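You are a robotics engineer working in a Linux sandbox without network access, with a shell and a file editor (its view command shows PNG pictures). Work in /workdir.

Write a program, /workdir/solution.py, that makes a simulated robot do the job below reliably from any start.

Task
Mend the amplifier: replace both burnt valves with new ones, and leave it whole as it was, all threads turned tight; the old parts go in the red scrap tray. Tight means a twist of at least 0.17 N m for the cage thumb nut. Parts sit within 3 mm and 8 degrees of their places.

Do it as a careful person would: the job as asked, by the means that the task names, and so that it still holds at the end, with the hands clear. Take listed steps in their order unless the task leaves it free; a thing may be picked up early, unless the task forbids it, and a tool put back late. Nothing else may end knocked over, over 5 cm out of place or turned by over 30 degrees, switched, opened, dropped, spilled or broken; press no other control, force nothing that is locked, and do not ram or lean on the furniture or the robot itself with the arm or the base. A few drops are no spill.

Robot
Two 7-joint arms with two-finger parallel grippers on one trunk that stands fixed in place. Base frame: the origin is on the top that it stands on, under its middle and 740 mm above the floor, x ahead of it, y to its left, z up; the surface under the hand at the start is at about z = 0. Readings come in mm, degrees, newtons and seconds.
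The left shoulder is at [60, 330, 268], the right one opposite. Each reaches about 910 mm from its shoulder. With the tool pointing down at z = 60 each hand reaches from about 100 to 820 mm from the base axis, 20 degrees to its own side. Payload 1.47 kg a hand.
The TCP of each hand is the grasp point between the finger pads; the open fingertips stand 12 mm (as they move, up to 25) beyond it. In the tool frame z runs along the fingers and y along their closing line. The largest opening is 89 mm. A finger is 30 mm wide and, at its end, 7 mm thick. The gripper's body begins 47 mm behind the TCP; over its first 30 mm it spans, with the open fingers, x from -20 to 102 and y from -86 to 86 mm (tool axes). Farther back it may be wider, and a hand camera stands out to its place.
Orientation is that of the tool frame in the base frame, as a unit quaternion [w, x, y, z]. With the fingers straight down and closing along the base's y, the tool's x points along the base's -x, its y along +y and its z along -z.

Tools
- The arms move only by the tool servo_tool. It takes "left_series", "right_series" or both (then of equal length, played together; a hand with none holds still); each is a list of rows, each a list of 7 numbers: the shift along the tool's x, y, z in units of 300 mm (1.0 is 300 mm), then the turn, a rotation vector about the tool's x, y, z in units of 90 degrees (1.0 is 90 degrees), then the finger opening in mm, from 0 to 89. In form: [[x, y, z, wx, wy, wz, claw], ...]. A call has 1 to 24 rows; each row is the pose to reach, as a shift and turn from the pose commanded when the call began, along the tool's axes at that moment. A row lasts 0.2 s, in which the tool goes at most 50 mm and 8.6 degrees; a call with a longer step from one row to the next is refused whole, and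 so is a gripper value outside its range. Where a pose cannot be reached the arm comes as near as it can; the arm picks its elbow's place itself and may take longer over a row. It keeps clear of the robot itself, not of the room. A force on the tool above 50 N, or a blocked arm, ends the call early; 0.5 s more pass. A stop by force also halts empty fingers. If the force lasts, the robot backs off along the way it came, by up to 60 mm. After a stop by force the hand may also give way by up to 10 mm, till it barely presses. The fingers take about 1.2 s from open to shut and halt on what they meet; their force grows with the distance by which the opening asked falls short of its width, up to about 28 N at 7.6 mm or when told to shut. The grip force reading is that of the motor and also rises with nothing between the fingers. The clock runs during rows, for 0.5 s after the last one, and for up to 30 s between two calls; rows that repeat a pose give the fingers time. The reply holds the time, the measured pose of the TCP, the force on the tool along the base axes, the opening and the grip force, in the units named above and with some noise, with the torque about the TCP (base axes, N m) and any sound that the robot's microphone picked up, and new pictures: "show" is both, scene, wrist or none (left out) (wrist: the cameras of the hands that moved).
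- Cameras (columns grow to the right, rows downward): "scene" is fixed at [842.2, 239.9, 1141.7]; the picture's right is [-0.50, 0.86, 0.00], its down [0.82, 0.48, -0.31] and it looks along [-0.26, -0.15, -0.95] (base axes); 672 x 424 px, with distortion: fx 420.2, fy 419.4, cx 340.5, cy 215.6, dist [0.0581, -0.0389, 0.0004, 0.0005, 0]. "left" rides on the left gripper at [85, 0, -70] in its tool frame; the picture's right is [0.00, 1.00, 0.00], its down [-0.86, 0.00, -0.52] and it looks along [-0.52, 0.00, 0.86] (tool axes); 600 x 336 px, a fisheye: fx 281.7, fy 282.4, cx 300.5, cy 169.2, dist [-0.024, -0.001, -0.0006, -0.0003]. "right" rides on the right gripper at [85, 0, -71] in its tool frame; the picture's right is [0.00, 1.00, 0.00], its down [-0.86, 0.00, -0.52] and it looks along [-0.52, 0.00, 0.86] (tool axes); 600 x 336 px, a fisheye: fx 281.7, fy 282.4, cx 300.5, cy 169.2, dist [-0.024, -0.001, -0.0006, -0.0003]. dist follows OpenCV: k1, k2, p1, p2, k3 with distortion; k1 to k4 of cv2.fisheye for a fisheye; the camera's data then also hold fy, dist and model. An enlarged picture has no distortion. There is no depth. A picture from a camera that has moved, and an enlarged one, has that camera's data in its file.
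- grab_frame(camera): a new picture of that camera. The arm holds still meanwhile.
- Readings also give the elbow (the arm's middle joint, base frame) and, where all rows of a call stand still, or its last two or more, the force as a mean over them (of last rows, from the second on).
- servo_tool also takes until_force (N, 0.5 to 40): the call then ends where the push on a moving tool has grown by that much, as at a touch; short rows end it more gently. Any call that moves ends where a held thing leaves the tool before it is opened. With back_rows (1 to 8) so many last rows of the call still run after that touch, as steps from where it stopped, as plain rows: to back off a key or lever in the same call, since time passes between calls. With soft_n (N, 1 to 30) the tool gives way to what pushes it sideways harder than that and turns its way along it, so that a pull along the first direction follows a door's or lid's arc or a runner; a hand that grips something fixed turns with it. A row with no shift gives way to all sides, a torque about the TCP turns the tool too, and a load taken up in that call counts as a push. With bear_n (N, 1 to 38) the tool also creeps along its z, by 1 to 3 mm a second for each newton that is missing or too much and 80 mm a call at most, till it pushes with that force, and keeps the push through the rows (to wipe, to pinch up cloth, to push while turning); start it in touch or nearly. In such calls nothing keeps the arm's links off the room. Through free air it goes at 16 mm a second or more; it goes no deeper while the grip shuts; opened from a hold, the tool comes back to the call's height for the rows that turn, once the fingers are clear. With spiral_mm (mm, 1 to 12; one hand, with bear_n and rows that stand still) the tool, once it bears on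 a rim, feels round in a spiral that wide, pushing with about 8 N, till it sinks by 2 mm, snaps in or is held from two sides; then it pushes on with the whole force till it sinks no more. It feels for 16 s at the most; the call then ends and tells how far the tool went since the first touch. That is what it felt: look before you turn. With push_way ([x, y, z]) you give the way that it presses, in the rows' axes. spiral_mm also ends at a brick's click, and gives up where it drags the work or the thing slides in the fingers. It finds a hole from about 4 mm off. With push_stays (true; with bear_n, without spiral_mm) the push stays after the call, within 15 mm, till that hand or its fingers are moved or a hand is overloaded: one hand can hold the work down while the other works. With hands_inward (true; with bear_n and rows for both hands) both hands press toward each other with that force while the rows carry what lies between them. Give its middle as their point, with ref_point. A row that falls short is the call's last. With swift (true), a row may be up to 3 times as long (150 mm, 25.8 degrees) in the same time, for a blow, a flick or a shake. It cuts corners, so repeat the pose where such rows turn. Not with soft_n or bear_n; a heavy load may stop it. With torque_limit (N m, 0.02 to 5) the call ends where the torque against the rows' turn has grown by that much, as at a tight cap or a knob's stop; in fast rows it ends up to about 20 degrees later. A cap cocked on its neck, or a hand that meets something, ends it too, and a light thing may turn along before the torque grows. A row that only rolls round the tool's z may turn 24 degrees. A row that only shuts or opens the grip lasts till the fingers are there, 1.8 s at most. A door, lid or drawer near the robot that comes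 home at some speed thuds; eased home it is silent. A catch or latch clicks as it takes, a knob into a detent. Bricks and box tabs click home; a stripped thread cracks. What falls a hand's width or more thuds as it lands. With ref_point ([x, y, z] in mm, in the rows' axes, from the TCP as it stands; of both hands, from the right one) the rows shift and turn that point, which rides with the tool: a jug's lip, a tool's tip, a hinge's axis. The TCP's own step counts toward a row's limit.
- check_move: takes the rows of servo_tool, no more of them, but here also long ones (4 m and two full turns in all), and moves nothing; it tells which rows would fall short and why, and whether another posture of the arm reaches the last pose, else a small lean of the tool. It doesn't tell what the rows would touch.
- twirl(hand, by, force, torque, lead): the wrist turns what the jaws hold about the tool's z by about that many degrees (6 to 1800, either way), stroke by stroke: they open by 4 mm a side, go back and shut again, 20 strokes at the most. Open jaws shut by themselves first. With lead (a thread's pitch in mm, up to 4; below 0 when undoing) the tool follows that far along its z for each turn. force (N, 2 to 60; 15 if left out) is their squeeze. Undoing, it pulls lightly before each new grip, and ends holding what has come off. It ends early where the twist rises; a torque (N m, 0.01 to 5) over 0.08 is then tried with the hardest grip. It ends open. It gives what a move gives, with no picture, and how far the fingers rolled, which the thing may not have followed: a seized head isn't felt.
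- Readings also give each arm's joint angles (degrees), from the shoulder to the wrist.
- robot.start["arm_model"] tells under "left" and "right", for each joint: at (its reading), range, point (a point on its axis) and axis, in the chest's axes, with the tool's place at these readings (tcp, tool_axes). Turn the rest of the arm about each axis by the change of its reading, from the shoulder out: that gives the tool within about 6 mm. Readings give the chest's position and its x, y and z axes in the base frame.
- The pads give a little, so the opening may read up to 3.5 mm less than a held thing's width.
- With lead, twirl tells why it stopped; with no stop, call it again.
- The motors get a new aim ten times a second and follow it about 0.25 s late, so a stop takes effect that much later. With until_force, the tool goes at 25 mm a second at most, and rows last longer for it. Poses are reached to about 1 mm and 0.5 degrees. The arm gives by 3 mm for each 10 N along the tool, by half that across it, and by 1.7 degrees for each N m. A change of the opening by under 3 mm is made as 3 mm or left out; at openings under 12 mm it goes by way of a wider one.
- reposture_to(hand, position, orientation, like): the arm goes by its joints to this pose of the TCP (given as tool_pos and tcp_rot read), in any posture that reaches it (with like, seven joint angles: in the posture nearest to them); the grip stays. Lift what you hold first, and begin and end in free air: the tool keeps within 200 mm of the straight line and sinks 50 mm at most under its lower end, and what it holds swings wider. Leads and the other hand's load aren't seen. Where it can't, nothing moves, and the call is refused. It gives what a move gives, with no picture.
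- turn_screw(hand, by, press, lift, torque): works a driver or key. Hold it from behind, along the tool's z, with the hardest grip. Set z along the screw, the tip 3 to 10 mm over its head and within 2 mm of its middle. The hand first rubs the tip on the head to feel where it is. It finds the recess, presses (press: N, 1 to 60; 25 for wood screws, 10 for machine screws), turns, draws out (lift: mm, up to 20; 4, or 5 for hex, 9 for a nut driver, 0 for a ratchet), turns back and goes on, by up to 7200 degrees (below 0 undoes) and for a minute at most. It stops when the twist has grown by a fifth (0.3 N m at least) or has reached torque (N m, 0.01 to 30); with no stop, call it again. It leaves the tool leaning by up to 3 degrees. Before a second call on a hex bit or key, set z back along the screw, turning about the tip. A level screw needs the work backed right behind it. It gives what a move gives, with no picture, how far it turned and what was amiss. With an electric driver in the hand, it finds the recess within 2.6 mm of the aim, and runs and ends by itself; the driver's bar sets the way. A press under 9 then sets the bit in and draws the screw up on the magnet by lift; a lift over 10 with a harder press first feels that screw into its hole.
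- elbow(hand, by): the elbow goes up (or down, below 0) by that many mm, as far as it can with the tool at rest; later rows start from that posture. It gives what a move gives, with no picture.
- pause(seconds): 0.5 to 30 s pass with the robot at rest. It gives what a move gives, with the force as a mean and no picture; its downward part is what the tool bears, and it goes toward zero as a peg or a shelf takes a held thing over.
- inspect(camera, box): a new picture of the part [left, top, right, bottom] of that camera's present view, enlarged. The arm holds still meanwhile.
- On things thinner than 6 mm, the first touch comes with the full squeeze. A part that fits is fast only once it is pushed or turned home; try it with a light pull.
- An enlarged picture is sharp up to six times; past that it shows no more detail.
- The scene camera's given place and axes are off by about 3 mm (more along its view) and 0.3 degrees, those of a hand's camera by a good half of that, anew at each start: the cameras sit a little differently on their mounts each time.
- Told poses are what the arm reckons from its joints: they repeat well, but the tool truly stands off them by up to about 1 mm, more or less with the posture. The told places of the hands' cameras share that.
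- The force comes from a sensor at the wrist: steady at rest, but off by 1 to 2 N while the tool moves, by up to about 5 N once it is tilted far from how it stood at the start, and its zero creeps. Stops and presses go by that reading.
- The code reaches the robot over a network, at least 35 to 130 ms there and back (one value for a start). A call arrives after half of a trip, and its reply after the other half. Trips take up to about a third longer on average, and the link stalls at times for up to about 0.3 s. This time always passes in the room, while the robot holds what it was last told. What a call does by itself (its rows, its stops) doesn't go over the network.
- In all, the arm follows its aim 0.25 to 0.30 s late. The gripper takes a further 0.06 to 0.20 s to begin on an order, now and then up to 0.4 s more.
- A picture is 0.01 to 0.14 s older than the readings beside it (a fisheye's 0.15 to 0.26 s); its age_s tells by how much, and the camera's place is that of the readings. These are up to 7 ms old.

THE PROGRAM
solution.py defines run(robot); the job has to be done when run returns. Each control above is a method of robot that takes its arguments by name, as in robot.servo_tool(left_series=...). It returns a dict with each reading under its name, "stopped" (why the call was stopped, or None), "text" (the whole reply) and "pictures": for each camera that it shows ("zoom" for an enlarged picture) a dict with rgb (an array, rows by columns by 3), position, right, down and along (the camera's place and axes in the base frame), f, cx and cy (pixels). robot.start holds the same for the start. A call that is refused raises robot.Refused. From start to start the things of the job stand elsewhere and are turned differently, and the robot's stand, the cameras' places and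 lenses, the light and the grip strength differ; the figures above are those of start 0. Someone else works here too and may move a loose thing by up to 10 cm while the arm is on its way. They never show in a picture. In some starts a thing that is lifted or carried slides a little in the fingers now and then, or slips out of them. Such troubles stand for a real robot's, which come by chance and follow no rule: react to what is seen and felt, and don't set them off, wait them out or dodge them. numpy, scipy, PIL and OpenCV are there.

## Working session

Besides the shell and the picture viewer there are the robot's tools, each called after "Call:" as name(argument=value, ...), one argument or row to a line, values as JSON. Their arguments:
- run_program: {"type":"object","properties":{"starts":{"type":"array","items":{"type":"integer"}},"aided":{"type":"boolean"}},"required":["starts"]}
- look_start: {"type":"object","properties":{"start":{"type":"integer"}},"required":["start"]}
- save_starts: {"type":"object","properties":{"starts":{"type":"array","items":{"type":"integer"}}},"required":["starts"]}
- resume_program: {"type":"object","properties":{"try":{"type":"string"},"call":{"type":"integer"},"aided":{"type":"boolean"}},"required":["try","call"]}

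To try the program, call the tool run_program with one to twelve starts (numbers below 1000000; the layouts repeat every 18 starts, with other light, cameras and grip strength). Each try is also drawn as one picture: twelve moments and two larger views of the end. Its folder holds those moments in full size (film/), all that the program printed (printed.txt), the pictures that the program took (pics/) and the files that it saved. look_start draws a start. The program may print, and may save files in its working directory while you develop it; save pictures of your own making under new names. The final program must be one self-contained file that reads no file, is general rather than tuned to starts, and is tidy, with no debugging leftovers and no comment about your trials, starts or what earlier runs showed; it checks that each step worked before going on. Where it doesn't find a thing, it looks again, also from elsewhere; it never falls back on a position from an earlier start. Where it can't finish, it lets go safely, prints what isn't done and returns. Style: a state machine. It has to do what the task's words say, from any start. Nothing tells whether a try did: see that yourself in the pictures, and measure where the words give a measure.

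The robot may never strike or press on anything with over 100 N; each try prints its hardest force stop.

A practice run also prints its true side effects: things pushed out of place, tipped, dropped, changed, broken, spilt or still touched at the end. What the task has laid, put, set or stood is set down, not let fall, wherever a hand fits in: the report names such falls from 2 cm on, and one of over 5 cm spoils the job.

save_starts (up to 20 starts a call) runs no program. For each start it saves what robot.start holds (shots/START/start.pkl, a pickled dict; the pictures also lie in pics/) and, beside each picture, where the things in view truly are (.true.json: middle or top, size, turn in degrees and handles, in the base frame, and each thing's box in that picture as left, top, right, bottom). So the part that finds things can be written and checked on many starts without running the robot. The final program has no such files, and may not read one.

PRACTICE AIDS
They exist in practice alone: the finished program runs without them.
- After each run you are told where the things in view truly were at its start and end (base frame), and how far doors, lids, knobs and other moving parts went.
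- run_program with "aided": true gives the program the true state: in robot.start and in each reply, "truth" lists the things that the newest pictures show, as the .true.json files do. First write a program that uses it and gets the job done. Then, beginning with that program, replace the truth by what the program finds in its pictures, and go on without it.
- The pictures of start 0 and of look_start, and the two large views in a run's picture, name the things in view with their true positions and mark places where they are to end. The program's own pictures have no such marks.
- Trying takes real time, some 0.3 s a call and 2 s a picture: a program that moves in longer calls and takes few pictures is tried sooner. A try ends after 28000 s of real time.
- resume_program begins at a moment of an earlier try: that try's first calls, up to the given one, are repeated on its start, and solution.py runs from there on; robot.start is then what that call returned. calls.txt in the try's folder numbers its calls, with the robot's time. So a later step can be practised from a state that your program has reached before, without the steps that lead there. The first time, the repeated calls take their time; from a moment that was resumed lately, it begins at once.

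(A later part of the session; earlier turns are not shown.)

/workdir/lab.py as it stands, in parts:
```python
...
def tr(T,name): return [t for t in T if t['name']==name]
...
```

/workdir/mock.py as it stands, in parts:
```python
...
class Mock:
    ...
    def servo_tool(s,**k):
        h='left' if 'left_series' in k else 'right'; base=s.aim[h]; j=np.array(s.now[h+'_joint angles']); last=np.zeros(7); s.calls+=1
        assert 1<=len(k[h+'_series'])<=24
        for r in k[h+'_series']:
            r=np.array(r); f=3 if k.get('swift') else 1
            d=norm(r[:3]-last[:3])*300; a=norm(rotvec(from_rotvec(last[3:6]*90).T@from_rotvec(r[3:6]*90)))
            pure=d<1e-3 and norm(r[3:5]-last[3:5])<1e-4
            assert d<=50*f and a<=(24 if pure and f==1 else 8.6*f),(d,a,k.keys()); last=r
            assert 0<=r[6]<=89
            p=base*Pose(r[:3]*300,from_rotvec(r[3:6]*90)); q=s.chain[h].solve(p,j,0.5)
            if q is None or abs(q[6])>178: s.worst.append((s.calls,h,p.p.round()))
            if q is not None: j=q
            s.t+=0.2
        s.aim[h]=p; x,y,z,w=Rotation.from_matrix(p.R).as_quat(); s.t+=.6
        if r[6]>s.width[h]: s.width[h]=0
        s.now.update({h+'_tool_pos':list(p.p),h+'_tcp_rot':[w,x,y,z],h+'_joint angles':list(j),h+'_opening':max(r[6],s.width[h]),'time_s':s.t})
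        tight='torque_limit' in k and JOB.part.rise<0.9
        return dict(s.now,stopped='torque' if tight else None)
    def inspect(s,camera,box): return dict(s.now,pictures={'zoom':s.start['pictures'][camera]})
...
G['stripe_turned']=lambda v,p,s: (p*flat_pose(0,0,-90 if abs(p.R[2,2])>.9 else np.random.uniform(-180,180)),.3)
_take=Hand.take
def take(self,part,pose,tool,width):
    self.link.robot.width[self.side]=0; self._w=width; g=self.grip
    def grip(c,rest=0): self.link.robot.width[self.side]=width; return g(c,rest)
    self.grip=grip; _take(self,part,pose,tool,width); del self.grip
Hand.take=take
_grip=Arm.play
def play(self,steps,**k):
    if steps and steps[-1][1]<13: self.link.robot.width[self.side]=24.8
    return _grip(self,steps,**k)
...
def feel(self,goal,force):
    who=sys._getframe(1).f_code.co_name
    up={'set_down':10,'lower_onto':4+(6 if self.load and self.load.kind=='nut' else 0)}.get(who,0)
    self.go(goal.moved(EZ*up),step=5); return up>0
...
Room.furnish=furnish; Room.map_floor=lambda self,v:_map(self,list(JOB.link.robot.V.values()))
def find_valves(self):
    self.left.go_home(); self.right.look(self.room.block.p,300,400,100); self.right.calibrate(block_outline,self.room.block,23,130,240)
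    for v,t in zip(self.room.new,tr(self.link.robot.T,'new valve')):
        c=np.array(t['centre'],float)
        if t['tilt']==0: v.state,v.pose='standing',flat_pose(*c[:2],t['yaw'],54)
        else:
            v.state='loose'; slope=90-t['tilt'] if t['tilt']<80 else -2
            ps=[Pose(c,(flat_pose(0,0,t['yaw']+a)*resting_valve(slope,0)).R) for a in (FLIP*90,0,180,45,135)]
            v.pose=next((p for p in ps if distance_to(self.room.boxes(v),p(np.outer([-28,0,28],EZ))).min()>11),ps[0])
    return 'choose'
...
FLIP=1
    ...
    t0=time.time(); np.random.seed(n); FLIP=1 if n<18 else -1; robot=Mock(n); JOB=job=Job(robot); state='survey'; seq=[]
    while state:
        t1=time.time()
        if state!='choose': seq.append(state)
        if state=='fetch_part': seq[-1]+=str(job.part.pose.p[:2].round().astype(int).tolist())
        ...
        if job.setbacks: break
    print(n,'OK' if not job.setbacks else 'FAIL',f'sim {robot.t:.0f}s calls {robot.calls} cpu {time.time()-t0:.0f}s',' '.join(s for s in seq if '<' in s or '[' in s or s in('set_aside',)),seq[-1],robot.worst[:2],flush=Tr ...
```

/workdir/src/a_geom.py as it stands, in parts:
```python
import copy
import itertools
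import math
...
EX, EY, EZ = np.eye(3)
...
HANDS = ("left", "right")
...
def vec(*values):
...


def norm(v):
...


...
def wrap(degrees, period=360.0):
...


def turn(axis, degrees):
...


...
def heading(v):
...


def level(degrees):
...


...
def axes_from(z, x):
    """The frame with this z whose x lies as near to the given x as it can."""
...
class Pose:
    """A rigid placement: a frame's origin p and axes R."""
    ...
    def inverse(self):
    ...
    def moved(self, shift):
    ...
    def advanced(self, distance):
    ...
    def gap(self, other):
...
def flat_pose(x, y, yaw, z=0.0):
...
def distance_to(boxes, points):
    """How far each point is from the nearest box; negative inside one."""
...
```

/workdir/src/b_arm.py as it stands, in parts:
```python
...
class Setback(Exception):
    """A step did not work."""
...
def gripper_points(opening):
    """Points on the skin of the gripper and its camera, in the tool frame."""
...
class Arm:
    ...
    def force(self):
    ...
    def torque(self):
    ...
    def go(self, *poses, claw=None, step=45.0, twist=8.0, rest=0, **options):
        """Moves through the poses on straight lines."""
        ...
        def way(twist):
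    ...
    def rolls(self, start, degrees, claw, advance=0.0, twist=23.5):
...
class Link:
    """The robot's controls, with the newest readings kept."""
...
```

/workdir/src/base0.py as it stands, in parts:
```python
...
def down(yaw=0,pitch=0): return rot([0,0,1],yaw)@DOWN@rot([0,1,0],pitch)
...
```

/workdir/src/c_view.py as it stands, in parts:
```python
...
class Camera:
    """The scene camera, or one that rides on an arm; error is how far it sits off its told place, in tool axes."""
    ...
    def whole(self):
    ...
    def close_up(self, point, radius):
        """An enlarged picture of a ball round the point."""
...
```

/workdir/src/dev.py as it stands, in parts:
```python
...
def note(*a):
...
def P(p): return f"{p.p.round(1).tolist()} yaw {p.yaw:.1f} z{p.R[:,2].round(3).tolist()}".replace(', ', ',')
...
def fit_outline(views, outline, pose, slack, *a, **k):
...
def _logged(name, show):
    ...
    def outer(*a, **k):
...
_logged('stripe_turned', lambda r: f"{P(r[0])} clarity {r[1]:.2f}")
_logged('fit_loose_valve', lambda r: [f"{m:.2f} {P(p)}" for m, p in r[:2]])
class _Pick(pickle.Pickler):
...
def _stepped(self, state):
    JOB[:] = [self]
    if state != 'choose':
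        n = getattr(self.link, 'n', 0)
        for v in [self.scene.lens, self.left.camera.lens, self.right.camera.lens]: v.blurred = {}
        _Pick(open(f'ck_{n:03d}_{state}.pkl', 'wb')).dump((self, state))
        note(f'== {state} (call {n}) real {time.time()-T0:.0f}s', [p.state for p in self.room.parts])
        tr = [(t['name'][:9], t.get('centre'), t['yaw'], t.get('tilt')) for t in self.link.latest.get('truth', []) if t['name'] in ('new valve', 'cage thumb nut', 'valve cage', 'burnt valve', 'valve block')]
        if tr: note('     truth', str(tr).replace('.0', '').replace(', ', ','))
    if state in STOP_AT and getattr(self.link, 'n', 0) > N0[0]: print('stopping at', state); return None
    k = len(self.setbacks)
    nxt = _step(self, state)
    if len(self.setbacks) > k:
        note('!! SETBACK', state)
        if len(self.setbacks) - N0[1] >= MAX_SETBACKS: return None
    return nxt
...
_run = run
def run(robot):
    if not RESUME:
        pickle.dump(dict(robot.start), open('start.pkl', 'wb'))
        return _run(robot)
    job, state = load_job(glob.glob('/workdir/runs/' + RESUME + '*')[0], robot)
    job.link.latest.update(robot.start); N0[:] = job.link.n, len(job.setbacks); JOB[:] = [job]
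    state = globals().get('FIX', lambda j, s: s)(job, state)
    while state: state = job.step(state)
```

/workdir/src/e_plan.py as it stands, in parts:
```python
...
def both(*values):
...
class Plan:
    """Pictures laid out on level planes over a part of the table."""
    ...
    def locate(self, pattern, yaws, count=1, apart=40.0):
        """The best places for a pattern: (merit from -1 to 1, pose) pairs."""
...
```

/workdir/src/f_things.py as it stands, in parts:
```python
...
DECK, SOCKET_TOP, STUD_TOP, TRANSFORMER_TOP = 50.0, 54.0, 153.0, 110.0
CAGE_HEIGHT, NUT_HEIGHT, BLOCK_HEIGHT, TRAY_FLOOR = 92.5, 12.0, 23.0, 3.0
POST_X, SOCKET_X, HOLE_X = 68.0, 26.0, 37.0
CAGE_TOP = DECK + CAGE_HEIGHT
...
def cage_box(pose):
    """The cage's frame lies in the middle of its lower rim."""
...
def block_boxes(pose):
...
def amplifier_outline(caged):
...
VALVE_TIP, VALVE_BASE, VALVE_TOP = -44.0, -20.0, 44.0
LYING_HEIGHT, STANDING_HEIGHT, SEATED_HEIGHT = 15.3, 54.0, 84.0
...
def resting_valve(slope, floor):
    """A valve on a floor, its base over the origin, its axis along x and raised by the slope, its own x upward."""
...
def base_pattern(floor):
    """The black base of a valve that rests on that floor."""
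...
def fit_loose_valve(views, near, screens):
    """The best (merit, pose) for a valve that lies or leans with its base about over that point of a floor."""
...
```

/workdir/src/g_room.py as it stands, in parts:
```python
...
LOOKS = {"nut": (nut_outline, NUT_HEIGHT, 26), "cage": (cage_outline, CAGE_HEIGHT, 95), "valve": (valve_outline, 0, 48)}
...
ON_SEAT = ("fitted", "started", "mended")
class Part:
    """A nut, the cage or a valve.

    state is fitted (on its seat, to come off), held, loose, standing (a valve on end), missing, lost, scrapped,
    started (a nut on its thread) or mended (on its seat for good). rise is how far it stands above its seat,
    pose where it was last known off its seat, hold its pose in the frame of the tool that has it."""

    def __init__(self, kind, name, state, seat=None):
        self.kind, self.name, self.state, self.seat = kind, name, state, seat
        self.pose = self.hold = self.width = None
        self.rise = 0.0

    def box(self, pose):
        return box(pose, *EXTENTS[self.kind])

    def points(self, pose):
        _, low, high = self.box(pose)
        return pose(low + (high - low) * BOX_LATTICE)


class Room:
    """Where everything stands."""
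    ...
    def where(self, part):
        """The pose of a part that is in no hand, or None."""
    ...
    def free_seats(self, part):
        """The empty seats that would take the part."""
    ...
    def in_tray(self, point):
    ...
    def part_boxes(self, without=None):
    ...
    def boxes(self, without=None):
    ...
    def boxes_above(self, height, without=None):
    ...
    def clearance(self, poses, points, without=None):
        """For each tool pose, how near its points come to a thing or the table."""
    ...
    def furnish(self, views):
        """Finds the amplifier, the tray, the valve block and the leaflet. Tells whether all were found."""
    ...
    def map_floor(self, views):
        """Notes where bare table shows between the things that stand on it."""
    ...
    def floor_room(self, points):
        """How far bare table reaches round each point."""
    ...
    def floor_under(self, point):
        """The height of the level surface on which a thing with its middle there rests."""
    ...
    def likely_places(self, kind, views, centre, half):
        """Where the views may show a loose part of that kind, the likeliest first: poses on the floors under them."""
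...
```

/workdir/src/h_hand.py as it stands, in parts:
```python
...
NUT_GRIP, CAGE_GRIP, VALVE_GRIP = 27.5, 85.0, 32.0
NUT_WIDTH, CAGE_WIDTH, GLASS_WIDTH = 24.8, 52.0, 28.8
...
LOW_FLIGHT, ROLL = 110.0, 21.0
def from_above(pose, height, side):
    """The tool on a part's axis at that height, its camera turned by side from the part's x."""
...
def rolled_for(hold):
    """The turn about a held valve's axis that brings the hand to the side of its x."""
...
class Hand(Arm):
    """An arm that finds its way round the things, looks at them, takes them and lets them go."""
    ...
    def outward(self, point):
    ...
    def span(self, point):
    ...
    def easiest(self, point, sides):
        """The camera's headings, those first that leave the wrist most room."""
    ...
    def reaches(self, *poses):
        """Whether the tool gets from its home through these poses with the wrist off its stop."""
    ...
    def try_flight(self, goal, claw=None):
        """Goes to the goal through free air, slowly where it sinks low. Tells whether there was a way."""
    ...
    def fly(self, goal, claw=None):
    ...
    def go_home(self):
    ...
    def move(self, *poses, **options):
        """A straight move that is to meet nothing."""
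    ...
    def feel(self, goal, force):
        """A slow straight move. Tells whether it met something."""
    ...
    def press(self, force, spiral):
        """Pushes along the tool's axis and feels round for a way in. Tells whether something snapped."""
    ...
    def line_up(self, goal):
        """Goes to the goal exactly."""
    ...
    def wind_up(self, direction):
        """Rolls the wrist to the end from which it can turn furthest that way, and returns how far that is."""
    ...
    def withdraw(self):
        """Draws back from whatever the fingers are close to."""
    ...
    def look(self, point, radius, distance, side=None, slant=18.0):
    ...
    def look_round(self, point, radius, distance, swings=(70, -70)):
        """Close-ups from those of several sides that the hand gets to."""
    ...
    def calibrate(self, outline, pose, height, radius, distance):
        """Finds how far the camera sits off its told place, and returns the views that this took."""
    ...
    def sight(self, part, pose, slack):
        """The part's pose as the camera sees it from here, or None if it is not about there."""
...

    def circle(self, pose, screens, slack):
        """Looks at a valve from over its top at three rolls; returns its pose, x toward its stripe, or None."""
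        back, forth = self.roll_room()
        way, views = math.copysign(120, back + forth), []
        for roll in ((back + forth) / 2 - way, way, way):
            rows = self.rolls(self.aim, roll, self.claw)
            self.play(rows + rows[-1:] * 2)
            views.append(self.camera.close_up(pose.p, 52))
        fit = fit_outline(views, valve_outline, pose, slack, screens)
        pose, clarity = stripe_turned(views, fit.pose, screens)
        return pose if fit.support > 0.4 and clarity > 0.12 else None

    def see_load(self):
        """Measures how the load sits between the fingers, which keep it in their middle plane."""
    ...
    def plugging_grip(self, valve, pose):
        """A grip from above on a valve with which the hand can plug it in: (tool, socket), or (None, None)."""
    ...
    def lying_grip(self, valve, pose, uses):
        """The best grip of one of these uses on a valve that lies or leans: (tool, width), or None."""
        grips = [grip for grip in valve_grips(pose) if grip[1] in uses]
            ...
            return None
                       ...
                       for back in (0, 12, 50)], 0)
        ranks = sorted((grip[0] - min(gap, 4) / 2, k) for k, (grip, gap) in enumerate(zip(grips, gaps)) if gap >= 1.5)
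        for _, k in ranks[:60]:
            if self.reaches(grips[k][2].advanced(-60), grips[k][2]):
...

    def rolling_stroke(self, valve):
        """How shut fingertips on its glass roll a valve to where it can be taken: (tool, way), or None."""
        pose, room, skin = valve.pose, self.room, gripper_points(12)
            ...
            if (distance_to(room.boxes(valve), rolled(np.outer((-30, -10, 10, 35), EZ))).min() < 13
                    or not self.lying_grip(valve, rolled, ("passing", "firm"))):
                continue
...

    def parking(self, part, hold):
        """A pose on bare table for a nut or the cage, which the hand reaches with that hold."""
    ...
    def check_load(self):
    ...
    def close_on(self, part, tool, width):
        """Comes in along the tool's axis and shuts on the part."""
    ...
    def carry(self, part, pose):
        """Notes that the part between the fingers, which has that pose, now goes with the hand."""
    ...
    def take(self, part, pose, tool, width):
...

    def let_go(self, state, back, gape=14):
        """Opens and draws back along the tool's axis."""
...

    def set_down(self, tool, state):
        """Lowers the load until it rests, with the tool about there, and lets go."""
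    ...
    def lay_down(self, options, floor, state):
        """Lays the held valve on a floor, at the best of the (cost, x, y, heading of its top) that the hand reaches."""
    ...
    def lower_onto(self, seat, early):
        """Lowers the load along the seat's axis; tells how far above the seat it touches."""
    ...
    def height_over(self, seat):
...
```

```bash
cd /workdir; python3 - <<'E'
s=open('src/h_hand.py').read()
s=s.replace('''    def circle(self, pose, screens, slack):''','''    def see_seated(self, part, seat):
        """The pose of a part that sits on that seat or a little above it, from close views; or None."""
        outline, middle, radius = LOOKS[part.kind]
        views, tilt = self.look_round(seat(EZ * (middle + 5)), radius + 15, 200), 4 * (part.kind == "valve")
        if not views:
            return None
        screens = self.room.boxes_above(seat.p[2] + 15, part) if part.kind == "valve" else ()
        fit = fit_outline(views, outline, seat.moved(EZ * 5), [2, 2, 7, tilt, tilt, 0], screens)
        return fit.pose if fit.support > 0.45 else None

    def circle(self, pose, screens, slack):''')
s=s.replace('''for k, (grip, gap) in enumerate(zip(grips, gaps)) if gap >= 1.5)''','''for k, (grip, gap) in enumerate(zip(grips, gaps))
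                       if gap >= 1.5 + min(valve.misses, 2))''')
s=s.replace('''    def rolling_stroke(self, valve):
        """How shut fingertips on its glass roll a valve to where it can be taken: (tool, way), or None."""''','''    def rolling_stroke(self, valve, uses):
        """How shut fingertips on its glass roll a valve to where it can be taken so: (tool, way), or None."""''')
s=s.replace('''not self.lying_grip(valve, rolled, ("passing", "firm"))''','''not self.lying_grip(valve, rolled, uses)''')
s=s.replace('''    def let_go(self, state, back, gape=14):''','''    def draw_out(self, distance, step):
        """Lifts the load slowly out of its seat, and leaves it there if it does not come."""
        start = self.aim
        stopped = self.go(start.moved(EZ * distance), step=step)
        self.check_load()
        if stopped or self.force[2] < -7:
            name = self.load.name
            self.feel(start, 8)
            self.let_go("missing", 60, 12)
            raise Setback(f"the {name} does not come out")

    def let_go(self, state, back, gape=14):''')
open('src/h_hand.py','w').write(s)
s=open('src/g_room.py').read()
s=s.replace('''        self.rise = 0.0

    def box''','''        self.rise, self.misses = 0.0, 0

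    def box''')
s=s.replace('''    state is fitted (on its seat, to come off), held, loose, standing (a valve on end), missing, lost, scrapped,
    started (a nut on its thread) or mended (on its seat for good). rise is how far it stands above its seat,
    pose where it was last known off its seat, hold its pose in the frame of the tool that has it."""''','''    Its state is fitted (on its seat, to come off), held, loose, stray (a nut on top of something), standing (a valve
    on end), missing, lost, scrapped, started (a nut on its thread) or mended (on its seat for good). rise is how far
    it stands above its seat, pose where it was last known to be, hold its pose in the frame of the tool that has it."""''')
open('src/g_room.py','w').write(s)
s=open('src/a_geom.py').read()
s=s.replace('import copy\n','''"""Mends the amplifier: takes off the thumb nuts and the cage, scraps the two burnt valves, plugs in the new ones
with their stripes to the arrows, and puts the cage back under tight nuts.

Lengths are in mm, angles in degrees, forces in N. Things are found roughly by their colours and then exactly by
fitting their outlines to pictures. The state machine is the class Job, at the end."""

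import collections
import copy
''',1)
open('src/a_geom.py','w').write(s)
E
cat > src/i_job.py <<'E'
# ---------------------------------------------------------------- the job

PITCH, SNUG, TIGHT, TIGHT_ENOUGH = 1.0, 0.13, 0.24, 0.2
NUT_SHUT, NUT_GAPE = NUT_WIDTH - 14, NUT_WIDTH + 8
FIRM = ("passing", "firm")
HANDOVER = Pose((500, -130, 270), axes_from(turn(EZ, 80) @ turn(EY, -40) @ EX, EZ) @ turn(EZ, 15))
LAST_RESORTS = {"give_up": "lower_loads", "lower_loads": "finish", "finish": "report"}


class Job:
    """The state machine: each state does one step, checks it and names the next state.

    A state that fails raises a Setback, which leads through recover and survey back to choose."""

    def __init__(self, robot):
        self.link, self.room = Link(robot), Room()
        hands = {side: Hand(self.link, side, self.room) for side in HANDS}
        self.left, self.right = self.hands = tuple(hands.values())
        self.left.other, self.right.other = self.right, self.left
        for side, hand in hands.items():
            hand.camera = Camera(self.link, side, hands)
        self.scene = Camera(self.link, "scene", hands)
        self.first_views = [self.scene.lens, self.left.camera.lens, self.right.camera.lens]
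        self.hand = self.part = self.socket = self.purpose = self.grip = self.stroke = None
        self.measured = False
        self.visits, self.setbacks = collections.Counter(), collections.Counter()

    def step(self, state):
        self.visits[state] += 1
        try:
            return getattr(self, state)()
        except (Setback, self.link.robot.Refused, np.linalg.LinAlgError) as setback:
            print(f"{state}: {setback}")
            self.setbacks[state] += 1
            hopeless = self.setbacks[state] >= 6 or sum(self.setbacks.values()) >= 20
            return LAST_RESORTS.get(state, "give_up" if hopeless else "recover")

    def nearest(self, point):
        return sorted(self.hands, key=lambda hand: hand.span(point))

    # ---- deciding

    def choose(self):
        room, cage = self.room, [self.room.cage]
        if self.visits["choose"] > 150:
            return "give_up"
        for self.hand in self.hands:
            if self.hand.load:
                self.part = self.hand.load
                return "use_load"
        steps = [(room.nuts + cage + room.burnt, "missing", "search_seats"),
                 (room.nuts, "stray", "fetch_part"), (room.nuts, "fitted", "undo_nut"), (cage, "fitted", "lift_cage"),
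                 (room.burnt, "loose", "fetch_lying"), (room.burnt, "fitted", "pull_valve"),
                 (room.new, "missing", "search_seats"), (room.new, "standing", "fetch_standing"),
                 (room.new, "loose", "fetch_lying"), (cage, "loose", "fetch_part"),
                 (room.nuts, "started", "tighten_nut"), (room.nuts, "loose", "fetch_part")]
        for parts, state, step in steps:
            for self.part in parts:
                if self.part.state == state:
                    return step if self.measured or state == "missing" else "measure"
        return "finish"

    def use_load(self):
        room, part = self.room, self.part
        if part in room.burnt:
            return "scrap" if self.hand is self.left else "set_aside"
        if part in room.new:
            return self.purpose if self.measured else "set_aside"
        underneath = room.new + ([room.cage] if part in room.nuts else [])
        if self.measured and all(other.state == "mended" for other in underneath):
            return "fit_cage" if part is room.cage else "fit_nut"
        return "park"

    # ---- looking over the table

    def survey(self):
        room, known = self.room, self.room.amplifier
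        views, self.first_views = self.first_views, []
        for side in (90, 0, -90):
            self.left.go_home()
            views.append(self.right.look(vec(580, -240, 0), 900, 480, -side))
            self.right.go_home()
            views += [self.left.look(point, 900, 480, side) for point in (vec(560, 100, 0), vec(600, 420, 0))]
            views.append(self.scene.whole())
            if room.furnish(views):
                break
        else:
            room.amplifier = known
            raise Setback("the amplifier, the tray and the valve block are not all in sight")
        if known and np.all(np.less(known.gap(room.amplifier), (9, 3))):
            room.amplifier = known
        else:
            self.measured = False
        room.map_floor(views)
        return "choose"

    def measure(self):
        """Fixes the amplifier's pose by its two posts."""
        hand, room, places = self.left, self.room, []
        self.right.go_home()
        for seat in room.posts:
            nut = next((nut for nut in room.nuts if nut.seat is seat and nut.state in ON_SEAT), None)
            outline, height = (nut_outline, NUT_HEIGHT) if nut else (stud_outline, STUD_TOP - CAGE_TOP)
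            pose = room.where(nut) if nut else room.amplifier * seat
            if hand.camera.error.any():
                views = [hand.look(pose(EZ * height), 26, 155, hand.aim.yaw if places else None, 32)]
            else:
                views = hand.calibrate(outline, pose, height, 28, 155)
            fit = fit_outline(views, outline, pose, [6, 6, 0, 0, 0, 0])
            if fit.support < 0.45:
                raise Setback("a post of the amplifier is not where it was")
            places.append(fit.pose.p)
        if abs(norm((places[0] - places[1])[:2]) - 2 * POST_X) > 1.5:
            raise Setback("the amplifier's posts do not match")
        room.amplifier = flat_pose(*np.mean(places, 0)[:2], heading(places[0] - places[1]))
        self.measured = True
        return "choose"

    def check_seat(self):
        """Looks whether the part that was just fitted sits right down."""
        hand, part = self.hand, self.part
        seat = self.room.where(part)
        pose = hand.sight(part, seat, [0.7, 0.7, 5, 0, 0, 0])
        if pose is None or abs(pose.p[2] - seat.p[2]) > 3:
            pose = hand.see_seated(part, seat)
        if pose is None:
            part.state, part.pose = "missing", seat
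        elif pose.p[2] - seat.p[2] > 3:
            self.reopen(part.seat, pose)
        else:
            return "choose"
        raise Setback(f"the {part.name} does not sit in its place")

    def reopen(self, seat, pose):
        """Notes that the part is on that seat with that pose, and has to come off it."""
        part = self.part
        part.state = "standing" if part in self.room.new else "fitted"
        part.seat, part.pose, part.rise = seat, pose, max(0.0, pose.p[2] - seat.p[2])

    # ---- searching for a missing part

    def pick_out(self, parts, places):
        """Looks closely at the likely places in turn, for parts of one sort. Tells whether all were found."""
        room, parts, looks = self.room, list(parts), 0
        swings = ((70, -70), (110, -20), (20, -110))[self.part.misses % 3]
        for near in places:
            if not parts or looks >= 6:
                break
            if distance_to(room.part_boxes(), near(EZ * 10)[None])[0] < 8:
                continue
            part, looks = parts[0], looks + 1
            hand = self.nearest(near.p)[0] if part.kind == "valve" else self.left
            hand.other.go_home()
            pose = hand.see_loose(part, near, swings)
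            if pose:
                scrapped, stray = part in room.burnt and room.in_tray(pose.p), part.kind == "nut" and near.p[2] > 0
                part.state, part.pose = "scrapped" if scrapped else "stray" if stray else "loose", pose
                parts.pop(0)
        return not parts

    def search_seats(self):
        room, part = self.room, self.part
        for seat in room.free_seats(part) if part.pose else ():
            place = room.amplifier * seat
            if norm((place.p - part.pose.p)[:2]) < 35:
                hand = self.nearest(place.p)[0] if part in room.new else self.left
                hand.other.go_home()
                pose = hand.see_seated(part, place)
                if pose:
                    self.reopen(seat, pose)
                    return "choose"
        by_block = part in room.new and (part.pose is None or norm(part.pose.p - room.block.p) < 170)
        return "search_block" if by_block else "search_near"

    def search_near(self):
        part = self.part
        centre = part.pose.p * (1, 1, 0)
        hand = self.nearest(centre)[0]
        hand.other.go_home()
        views = hand.look_round(centre, 260, 400, (80, -80))
        if views and self.pick_out([part], self.room.likely_places(part.kind, views, centre, 220)):
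            return "choose"
        return "search_block" if part in self.room.new else "search_table"

    def search_block(self):
        """Looks for the new valves in the block's holes, then round about it."""
        hand, room = self.right, self.room
        self.left.go_home()
        wide = hand.look(room.block.p, 300, 400, 100)
        fit = fit_outline([wide], block_outline, room.block, [8, 8, 0, 0, 0, 5], fine=1.0)
        if fit.support < 0.4:
            raise Setback("the valve block is not where it was")
        if hand.camera.error.any():
            views = [hand.look(fit.pose(EZ * 30), 130, 240, hand.outward(fit.pose.p) + swing, 22) for swing in (90, -90)]
        else:
            views = hand.calibrate(block_outline, fit.pose, BLOCK_HEIGHT, 130, 240)
        room.block = fit_outline(views, block_outline, fit.pose, [4, 4, 0, 0, 0, 2]).pose
        for valve in room.new:
            if valve.state == "standing" and valve.pose.p[2] < SEATED_HEIGHT - 10:
                valve.state = "missing"
        wanted = [valve for valve in room.new if valve.state == "missing"]
        for x in both(HOLE_X):
            hole = room.block * flat_pose(x, 0, 0, STANDING_HEIGHT)
            fit = fit_outline(views, valve_outline, hole, [2, 2, 0, 3, 3, 0], block_boxes(room.block))
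            if wanted and fit.support > 0.45:
                valve = wanted.pop(0)
                valve.state, valve.pose = "standing", fit.pose
        if not wanted or self.pick_out(wanted, room.likely_places("valve", [wide] + views, room.block.p, 260)):
            return "choose"
        self.part = next(valve for valve in wanted if valve.state == "missing")
        return "search_table"

    def search_table(self):
        room, part = self.room, self.part
        centres = [vec(x, y, 0) for x in (340, 620) for y in (-380, -120, 140, 400)]
        for centre in sorted(centres, key=lambda centre: norm(centre - (part.pose or room.block).p)):
            hand = self.nearest(centre)[0]
            hand.other.go_home()
            views = hand.look_round(centre, 260, 400, (80, -80))
            if views and self.pick_out([part], room.likely_places(part.kind, views, centre, 180)[:3]):
                return "choose"
        if part in room.burnt and part.misses:
            part.state = "lost"
        raise Setback(f"the {part.name} is not found")

    def find_again(self):
        """Looks where a valve that was just moved has come to rest."""
        valve = self.part
        valve.state, base = "missing", valve.pose(EZ * VALVE_BASE)
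        self.pick_out([valve], [flat_pose(base[0], base[1], 0, self.room.floor_under(base))])
        return "choose"

    # ---- nuts and cage

    def grasp_nut(self, direction):
        """Shuts on a nut that is on its post, with the wrist ready for a stroke that way."""
        hand, nut = self.left, self.part
        pose = self.room.where(nut)
        self.right.go_home()
        hand.fly(from_above(pose, NUT_GRIP + 45, hand.outward(pose.p) - pose.yaw), 36)
        pose = hand.sight(nut, pose, [4, 4, 0, 0, 0, 0])
        if pose is None:
            raise Setback("the thumb nut is not where it was")
        self.hand, self.stroke = hand, hand.wind_up(direction)
        hand.close_on(nut, from_above(pose, NUT_GRIP, hand.aim.yaw - pose.yaw), NUT_WIDTH)

    def undo_nut(self):
        """Turns the nut stroke by stroke, until a light pull lifts it."""
        hand, nut = self.left, self.part
        self.grasp_nut(-1)
        lead = PITCH * self.stroke / 360
        for _ in range(12):
            rows = [(hand.aim, NUT_SHUT)] + hand.rolls(hand.aim, self.stroke, NUT_SHUT, lead)
            end, pull = rows[-1][0], bool(nut.rise > 4.2)
            nut.rise -= lead
            stopped = hand.play(rows + [(end.advanced(-3), NUT_SHUT)] * 3 * pull, swift=True)
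            if stopped or abs(hand.opening - NUT_WIDTH) > 3:
                nut.state, nut.pose = "missing", self.room.where(nut)
                raise Setback("the fingers have lost the thumb nut")
            if pull and hand.force[2] > -2.5:
                hand.carry(nut, hand.pose * from_above(flat_pose(0, 0, 0), NUT_GRIP, 0).inverse())
                hand.draw_out(20, 5)
                return "choose"
            hand.play([(end, NUT_SHUT)] * pull + [(end, NUT_GAPE)] + hand.rolls(end, -self.stroke, NUT_GAPE))
        nut.state, nut.pose = "missing", self.room.amplifier * nut.seat
        raise Setback("the thumb nut does not come off")

    def lift_cage(self):
        hand, cage = self.left, self.part
        pose = self.room.where(cage)
        side = hand.easiest(pose.p, (pose.yaw, pose.yaw + 180))[0] - pose.yaw
        self.right.go_home()
        hand.fly(from_above(pose, CAGE_GRIP + 60, side), 75)
        pose = hand.sight(cage, pose, [4, 4, 0, 0, 0, 3])
        if pose is None:
            raise Setback("the cage is not where it was")
        hand.take(cage, pose, from_above(pose, CAGE_GRIP, side), CAGE_WIDTH)
        hand.draw_out(18, 5)
        hand.move(hand.aim.advanced(-100), step=20)
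        return "choose"

    def park(self):
        """Sets a nut or the cage on bare table; a nut leaves the cage its place."""
        hand, room, part = self.left, self.room, self.part
        hand.fly(hand.aim)
        hand.see_load()
        if part is not room.cage and room.cage.state == "fitted":
            hold = from_above(flat_pose(0, 0, 0), CAGE_GRIP, 0).inverse()
            room.reserved = [cage_box(hand.parking(room.cage, hold))]
        try:
            place = hand.parking(part, part.hold)
        finally:
            room.reserved = []
        hand.set_down(place * part.hold.inverse(), "loose")
        part.pose = flat_pose(*part.pose.p[:2], part.pose.yaw)
        return "choose"

    def fetch_part(self):
        hand, room, part = self.left, self.room, self.part
        pose, is_cage = part.pose, part is room.cage
        height, width = (CAGE_GRIP, CAGE_WIDTH) if is_cage else (NUT_GRIP, NUT_WIDTH)
        sides = hand.easiest(pose.p, pose.yaw + np.arange(0, 360, 180 if is_cage else 15))
        for gape, side in itertools.product((width + 20, width + 9), np.array(sides) - pose.yaw):
            tool = from_above(pose, height, side)
            onward = [from_above(room.amplifier * part.seat, height + 115, side)] if is_cage else []
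            if (room.clearance([tool.moved(EZ * 7), tool.moved(EZ * 50)], gripper_points(gape), part).min() > 4
                    and hand.reaches(tool) and hand.reaches(*onward)):
                break
        else:
            if part.state == "stray":
                part.state = "loose"
                return "choose"
            raise Setback(f"the {part.name} lies where the hand cannot take it")
        self.right.go_home()
        hand.fly(tool.advanced(-50), gape)
        pose = hand.sight(part, pose, [4, 4, 0, 0, 0, 3 * is_cage])
        if pose is None:
            part.state = "missing"
            return "choose"
        hand.take(part, pose, from_above(pose, height, side), width)
        hand.move(hand.aim.advanced(-40), step=15)
        return "choose"

    def fit_cage(self):
        hand, room, cage = self.left, self.room, self.part
        seat = room.amplifier * cage.seat
        if abs(wrap((hand.pose * cage.hold).yaw - seat.yaw)) > 179.9:
            seat = seat * flat_pose(0, 0, 0)
        self.right.go_home()
        hand.fly((seat * cage.hold.inverse()).moved(EZ * 122))
        hand.see_load()
        tool = seat * cage.hold.inverse()
        hand.move(tool.moved(EZ * 122))
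        if not hand.feel(tool.moved(EZ * 18), 5) and hand.lower_onto(seat, 11) > 3:
            hand.press(8, 4)
        if hand.height_over(seat) > 3:
            hand.move(tool.moved(EZ * 122), step=15)
            raise Setback("the cage does not go onto its posts")
        hand.let_go("mended", 60, 20)
        return "check_seat"

    def fit_nut(self):
        hand, room, nut = self.left, self.room, self.part
        nut.seat = room.free_seats(nut)[0]
        seat = room.amplifier * nut.seat
        hand.fly(from_above(seat, NUT_GRIP + 48, hand.outward(seat.p) - seat.yaw))
        self.stroke = hand.wind_up(1)
        hand.grip(hand.claw, rest=1)
        hand.see_load()
        fit = fit_outline([hand.camera.close_up(seat(EZ * 6), 14)], stud_outline, seat, [2.5, 2.5, 0, 0, 0, 0])
        if fit.support < 0.4:
            raise Setback("the post is not where it was")
        seat = Pose(fit.pose.p, turn(EZ, (hand.aim * nut.hold).yaw))
        if hand.lower_onto(seat, 11) > 8.5:
            hand.press(6, 3)
        rise = hand.height_over(seat)
        if not 2 < rise < 8.5:
            hand.move(hand.aim.advanced(-30))
            raise Setback("the thumb nut does not find its post")
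        nut.state, nut.rise, hand.load = "started", rise, None
        return "screw_down"

    def tighten_nut(self):
        self.grasp_nut(1)
        return "screw_down"

    def screw_down(self):
        """Runs the nut down in quick strokes until it is snug, then takes it anew and tightens it slowly."""
        hand, nut, snug = self.left, self.part, False
        for _ in range(14):
            hand.grip(NUT_SHUT)
            if abs(hand.opening - NUT_WIDTH) > 3:
                nut.state, nut.pose = "missing", self.room.where(nut)
                raise Setback("the fingers have lost the thumb nut")
            start, stroke = hand.aim, 150 if snug else self.stroke
            lead = min(PITCH * stroke / 360, nut.rise)
            stopped = hand.play(hand.rolls(start, stroke, NUT_SHUT, lead, 6.5 if snug else 23.5), swift=True,
                                torque_limit=TIGHT if snug else SNUG)
            if snug and abs(hand.torque[2]) >= TIGHT_ENOUGH:
                nut.state, nut.rise = "mended", 0.0
                hand.grip(NUT_GAPE)
                hand.move(hand.aim.advanced(-45))
                return "check_seat"
            turned = (start.yaw - hand.aim.yaw + 5) % 360 - 5
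            snug, lead = bool(stopped), lead * turned / stroke
            nut.rise -= lead
            end = start * Pose(EZ * lead, turn(EZ, turned))
            hand.play([(hand.aim, NUT_GAPE)] + hand.rolls(end, -turned, NUT_GAPE))
        nut.state = "fitted"
        raise Setback("the thumb nut does not get tight")

    # ---- burnt valves

    def pull_valve(self):
        hand, room, valve = self.left, self.room, self.part
        pose = room.where(valve)
        side = hand.easiest(pose.p, (pose.yaw + 90, pose.yaw - 90))[0] - pose.yaw
        self.right.go_home()
        hand.fly(from_above(pose, VALVE_GRIP + 75, side), 44)
        fit = fit_outline([hand.camera.close_up(room.amplifier(EZ * DECK), 130)], amplifier_outline(False),
                          room.amplifier, [2, 2, 0, 0, 0, 1], room.boxes_above(TRANSFORMER_TOP + 5), fine=0.8)
        if fit.support < 0.35 or norm(fit.pose.p - room.amplifier.p) > 2.5:
            self.measured = False
            raise Setback("the amplifier is not where it was")
        hand.take(valve, pose, from_above(pose, VALVE_GRIP, side), GLASS_WIDTH)
        hand.draw_out(27, 3)
        hand.move(hand.aim.advanced(-105), step=30)
        return "choose"

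    def see_tray(self):
        """Looks at the tray anew, and returns that view."""
        room = self.room
        view = self.left.look(room.tray(EZ * 15), 150, 300, None, 12)
        fit = fit_outline([view], tray_outline, room.tray, [6, 6, 0, 0, 0, 3], fine=1.0)
        if fit.support * fit.seen < 0.4:
            raise Setback("the tray is not where it was")
        room.tray = fit.pose
        return view

    def scrap(self):
        hand, room = self.left, self.room
        hand.fly(hand.aim)
        hand.see_load()
        self.see_tray()
        options, others = [], [other.box(other.pose) for other in room.burnt if other.state == "scrapped"]
        for x, y, yaw in itertools.product(range(-50, 51, 10), range(-70, 71, 10), range(0, 360, 15)):
            spine = flat_pose(x, y, yaw)(np.outer((-14, 0, 25, 50), EX))
            to_walls = np.min((71, 96) - np.abs(spine[:, :2]))
            spare = min(to_walls, distance_to(others, room.tray(spine) + EZ * 18).min()) - 16
            if spare > 6:
                place = room.tray * flat_pose(x, y, yaw)
                twist = abs(wrap(place.yaw + 180 - hand.outward(place.p)))
                options.append((twist / 40 - min(spare, 24) / 5, *place.p[:2], place.yaw))
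        hand.lay_down(options, TRAY_FLOOR, "scrapped")
        return "check_tray"

    def check_tray(self):
        """Counts the valves in the tray and notes how they lie."""
        room, view, poses = self.room, self.see_tray(), []
        for merit, near in Plan([view], room.tray.p, 120, 3.0).locate(base_pattern(TRAY_FLOOR), [0], 5, 28):
            if merit > 0.1 and room.in_tray(near.p) and len(poses) < len(room.burnt):
                merit, pose = fit_loose_valve([view], near.p + EZ * TRAY_FLOOR, [])
                if merit > 0.5 and all(norm(pose.p - other.p) > 22 for other in poses):
                    poses.append(pose)
        for valve in room.burnt:
            if valve.state == "scrapped":
                valve.state, valve.pose = ("scrapped", poses.pop()) if poses else ("missing", valve.pose)
        return "choose"

    # ---- new valves, and valves that lie

    def fetch_standing(self):
        room, valve = self.room, self.part
        hand = self.nearest(valve.pose.p)[0]
        hand.other.go_home()
        hand.fly(from_above(valve.pose, VALVE_GRIP + 55, hand.outward(valve.pose.p) - valve.pose.yaw), 60)
        pose = hand.circle(valve.pose, room.boxes(valve), [3, 3, 0, 3, 3, 0])
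        if pose is None:
            valve.state = "missing"
            return "choose"
        tool, self.socket = hand.plugging_grip(valve, pose)
        self.purpose = "plug" if tool else "set_aside"
        if tool is None:
            tools = [from_above(pose, VALVE_GRIP, hand.outward(pose.p) + swing - pose.yaw) for swing in (0, 45, -45, 90)]
            tool = tools[np.argmax(np.minimum(room.clearance(tools, gripper_points(GLASS_WIDTH + 14), valve), 6))]
        hand.fly(tool.advanced(-55), GLASS_WIDTH + 14)
        hand.take(valve, pose, tool, GLASS_WIDTH)
        hand.draw_out(24, 5)
        hand.move(hand.aim.moved(EZ * 60), step=30)
        return "choose"

    def fetch_lying(self):
        """Decides how to get at a valve: take it as it is wanted, roll it clear first, or move it to open table."""
        valve = self.part
        ways = [(self.left, FIRM, "scrap") if valve in self.room.burnt else (self.right, ("passing",), "hand_over")]
        ways += [(hand, uses, "set_aside") for uses in (FIRM, ("pinch",)) for hand in self.nearest(valve.pose.p)]
        for self.hand, uses, self.purpose in ways:
            self.grip = self.hand.lying_grip(valve, valve.pose, uses)
            if self.grip:
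                return "pick_up"
            self.grip = self.visits["roll_away"] < 6 and self.hand.rolling_stroke(valve, uses)
            if self.grip:
                return "roll_away"
        raise Setback(f"the {valve.name} lies where no hand can take it")

    def hover(self, tool, claw):
        """Goes to that pose by a lying valve and returns how the valve has shifted, or None if it is gone."""
        hand, valve = self.hand, self.part
        hand.other.go_home()
        hand.fly(tool, 50)
        pose = hand.sight(valve, valve.pose, [0, 3, 3, 4, 0, 0])
        if pose is None:
            valve.state = "missing"
            return None
        hand.grip(claw)
        shift, valve.pose = pose * valve.pose.inverse(), pose
        return shift

    def pick_up(self):
        hand, valve, (tool, width) = self.hand, self.part, self.grip
        shift = self.hover(tool.advanced(-60), 38)
        if shift:
            hand.take(valve, valve.pose, shift * tool, width - 0.4)
            hand.move(hand.aim.advanced(-40), step=10)
        return "choose"

    def roll_away(self):
        """Rolls a valve off what it lies against, under the fingertips."""
        hand, valve, (tool, way) = self.hand, self.part, self.grip
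        shift = self.hover(tool.moved(EZ * 50), 12)
        if shift is None:
            return "choose"
        tool = shift * tool
        hand.line_up(tool.moved(EZ * 8))
        if not hand.feel(tool.moved(-EZ * 4), 2):
            raise Setback(f"the fingertips do not meet the {valve.name}")
        hand.go(hand.aim.moved(way * 2 * ROLL), step=4, rest=2, bear_n=3)
        hand.move(hand.aim.moved(EZ * 8), step=2)
        hand.move(hand.aim.moved(EZ * 40))
        valve.pose = valve.pose.moved(way * ROLL)
        return "find_again"

    def set_aside(self):
        """Lays a valve on open table, where the hand that is to have it can take it well."""
        hand, room, valve = self.hand, self.room, self.part
        taker = self.left if valve in room.burnt else self.right
        hand.fly(hand.aim)
        here, cells, options = hand.pose * valve.hold, room.floor_cells[::3, ::3].reshape(-1, 3), []
        cells = [cell for cell in cells[room.floor_room(cells) > 30] if max(taker.span(cell), hand.span(cell)) < 660]
        for yaw in range(0, 360, 20) if cells else ():
            spares = room.floor_room(np.array(cells)[:, None] + np.outer((-14, 20, 54), level(yaw))).min(1)
            options += [(norm(cell - here.p) / 100 - min(spare, 75) / 10 + abs(wrap(yaw + 180 - taker.outward(cell))) / 90,
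                         *cell[:2], yaw) for cell, spare in zip(cells, spares) if spare > 34]
        hand.other.go_home()
        hand.lay_down(options, 0, "loose")
        return "find_again"

    def hand_over(self):
        """The right hand holds the valve up by its base; the left finds its stripe and takes it by the top."""
        giver, taker, valve = self.right, self.left, self.part
        rolled = rolled_for(valve.hold)
        giver.fly(HANDOVER * rolled * valve.hold.inverse())
        giver.see_load()
        pose = giver.pose * valve.hold
        taker.fly(from_above(pose * rolled.inverse(), VALVE_GRIP + 55, 0), 60)
        pose = taker.circle(pose, [], [3, 3, 3, 3, 3, 0])
        giver.check_load()
        if pose is None:
            raise Setback("the valve's stripe is not seen")
        tool, self.socket = taker.plugging_grip(valve, pose)
        if tool is None:
            raise Setback("the left hand has no grip with which to plug the valve in")
        taker.fly(tool.advanced(-55), GLASS_WIDTH + 14)
        taker.take(valve, pose, tool, GLASS_WIDTH)
        giver.load, self.purpose = None, "plug"
        giver.grip(55)
        giver.move(giver.aim.advanced(-70), step=25)
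        taker.check_load()
        giver.go_home()
        return "choose"

    def plug(self):
        hand, room, valve = self.hand, self.room, self.part
        seat = room.amplifier * self.socket
        hand.other.go_home()
        hand.fly((seat * valve.hold.inverse()).moved(EZ * 125))
        hand.see_load()
        tool = seat * valve.hold.inverse()
        hand.move(tool.moved(EZ * 125))
        hand.move(tool.moved(EZ * 70), step=20, rest=2)
        rim = seat.moved(EZ * (SOCKET_TOP - SEATED_HEIGHT))
        fit = fit_outline([hand.camera.close_up(rim.p, 24)], socket_outline, rim, [3, 3, 0, 0, 0, 2], fine=0.3)
        if fit.support < 0.5:
            hand.move(tool.moved(EZ * 125))
            raise Setback("the socket is not where it was")
        seat = seat.moved(fit.pose.p - rim.p)
        hand.lower_onto(seat, 14)
        snapped = hand.press(30, 4) or hand.height_over(seat) < 8 and hand.press(38, 1)
        if not snapped and hand.height_over(seat) > 2:
            hand.draw_out(20, 4)
            hand.move(tool.moved(EZ * 125), step=20)
            raise Setback("the new valve does not go into its socket")
        valve.seat = self.socket
        hand.let_go("mended", 75, 12)
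        return "check_seat"

    # ---- setbacks, and the end

    def recover(self):
        """Draws back, and doubts more with each setback on the same part."""
        part = self.part
        if part:
            part.misses += 1
            self.measured &= part.misses % 2 == 1
            if part.state in ("loose", "stray", "standing"):
                part.state = "missing"
        for hand in self.hands:
            hand.withdraw()
        return "survey"

    def give_up(self):
        for self.hand in self.hands:
            self.hand.withdraw()
            self.part = self.hand.load
            if self.part and self.part.kind == "valve":
                self.set_aside()
            elif self.part:
                self.park()
        return "finish"

    def lower_loads(self):
        """Lets a load that finds no place straight down onto whatever is beneath it."""
        for hand in self.hands:
            if hand.load and hand.feel(hand.aim.moved(-EZ * hand.aim.p[2]), 3):
                hand.let_go("loose", 60)
        return "finish"

    def finish(self):
        for hand in self.hands:
            hand.try_flight(hand.home, 89)
        return "report"

    def report(self):
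        undone = [f"{part.name} ({part.state})" for part in self.room.parts if part.state not in ("mended", "scrapped")]
        print("Not done: " + ", ".join(undone) if undone else "The amplifier is mended.")
        return None


def run(robot):
    job, state = Job(robot), "survey"
    while state:
        state = job.step(state)
E
python3 - <<'E'
s=open('/workdir/src/i_job.py').read()
s=s.replace('''        if abs(wrap((hand.pose * cage.hold).yaw - seat.yaw)) > 179.9:
            seat = seat * flat_pose(0, 0, 0)
''','')
open('/workdir/src/i_job.py','w').write(s)
s=open('/workdir/src/dev.py').read()
s=s.replace('''_logged('fit_loose_valve', lambda r: [f"{m:.2f} {P(p)}" for m, p in r[:2]])''','''_logged('fit_loose_valve', lambda r: f"{r[0]:.2f} {P(r[1])}")
_logged('looks_burnt', str)
_likely = Room.likely_places
def _likely2(self, *a):
    r = _likely(self, *a); note('      likely', a[0], [p.p.round().astype(int).tolist() for p in r[:8]]); return r
Room.likely_places = _likely2''')
s=s.replace("if state != 'choose':","if state not in ('choose', 'use_load'):")
s=s.replace("k = len(self.setbacks)","k = sum(self.setbacks.values())").replace("if len(self.setbacks) > k:","if sum(self.setbacks.values()) > k:").replace("if len(self.setbacks) - N0[1]","if sum(self.setbacks.values()) - N0[1]")
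s=s.replace("job.link.n, len(job.setbacks)","job.link.n, sum(job.setbacks.values())")
s=s.replace("""        return _run(robot)
""","""        job, state = Job(robot), 'survey'
        while state:
            state = job.step(state); state = globals().get('HOOK', lambda j, s: s)(job, state)
        return
""")
s=s.replace("    while state: state = job.step(state)","    while state:\n        state = job.step(state); state = globals().get('HOOK', lambda j, s: s)(job, state)")
open('/workdir/src/dev.py','w').write(s)
s=open('/workdir/mock.py').read()
a=s.index('def find_valves(self):'); b=s.index('FLIP=1')
s=s[:a]+'''def search_block(self):
    self.left.go_home(); self.right.look(self.room.block.p,300,400,100); self.right.calibrate(block_outline,self.room.block,23,130,240)
    for v,t in zip(self.room.new,tr(self.link.robot.T,'new valve')):
        c=np.array(t['centre'],float)
        if t['tilt']==0: v.state,v.pose='standing',flat_pose(*c[:2],t['yaw'],54)
        else:
            v.state='loose'; slope=90-t['tilt'] if t['tilt']<80 else -2
            ps=[Pose(c,(flat_pose(0,0,t['yaw']+a)*resting_valve(slope,0)).R) for a in (FLIP*90,0,180,45,135,125)]
            v.pose=next((p for p in ps if distance_to(self.room.boxes(v),p(np.outer([-28,0,28],EZ))).min()>11),ps[0])
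    return 'choose'
Job.search_block=search_block
def see_loose(self,part,near,swings):
    assert len(self.look_round(near(EZ*18),95,230,swings))==2; return part.pose
Hand.see_loose=see_loose
Job.check_tray=lambda self:(self.see_tray(),'choose')[1]
Mock.Refused=type('Refused',(Exception,),{})
'''+s[b:]
s=s.replace("_take=Hand.take\ndef take(self,part,pose,tool,width):","_take=Hand.close_on\ndef take(self,part,tool,width):").replace("_take(self,part,pose,tool,width)","_take(self,part,tool,width)").replace("Hand.take=take","Hand.close_on=take")
s=s.replace("if steps and steps[-1][1]<13:","if steps and steps[-1][1]<11.5:")
s=s.replace("'lower_onto':4+","'roll_away':4,'lower_onto':4+")
s=s.replace("        return dict(s.now,stopped='torque' if tight else None)","        s.now[h+'_wrist_torque']=[0,0,.3*tight]\n        return dict(s.now,stopped='torque' if tight else None,text='snap')")
s=s.replace("s in('set_aside',)","s in('set_aside','roll_away')").replace("if state!='choose': seq","if state not in('choose','use_load'): seq")
open('/workdir/mock.py','w').write(s)
E
(python3 mock.py 0 1 4 13 17 > m_a.txt 2>&1 &  python3 mock.py 5 9 12 14 16 > m_b.txt 2>&1; wait); cat m_a.txt m_b.txt | cut -c1-300
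```

```text
The amplifier is mended.
0 OK sim 526s calls 240 cpu 22s roll_away fetch_part[434, 414] fetch_part[674, 246] fetch_part[674, 330] report []
The amplifier is mended.
1 OK sim 523s calls 240 cpu 23s roll_away fetch_part[506, 258] fetch_part[434, 114] fetch_part[458, 330] report []
The amplifier is mended.
4 OK sim 515s calls 231 cpu 23s roll_away fetch_part[302, 246] fetch_part[650, 234] fetch_part[458, 294] report []
The amplifier is mended.
13 OK sim 537s calls 245 cpu 26s set_aside fetch_part[410, 42] fetch_part[422, 198] fetch_part[446, 282] report []
The amplifier is mended.
17 OK sim 546s calls 250 cpu 22s roll_away roll_away fetch_part[494, 138] fetch_part[506, 294] fetch_part[518, 366] report []
The amplifier is mended.
5 OK sim 517s calls 232 cpu 22s roll_away fetch_part[422, 138] fetch_part[434, 282] fetch_part[422, 354] report []
scrap: the left hand finds no way to [664. 420.  76.]
9 FAIL sim 189s calls 73 cpu 20s  scrap []
The amplifier is mended.
12 OK sim 538s calls 240 cpu 23s roll_away fetch_part[338, -162] fetch_part[446, 378] fetch_part[662, 342] report []
The amplifier is mended.
14 OK sim 524s calls 240 cpu 22s roll_away fetch_part[458, 42] fetch_part[470, 186] fetch_part[434, -102] report []
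The amplifier is mended.
16 OK sim 569s calls 262 cpu 26s roll_away roll_away set_aside fetch_part[434, 18] fetch_part[374, 162] fetch_part[662, 234] report []
```

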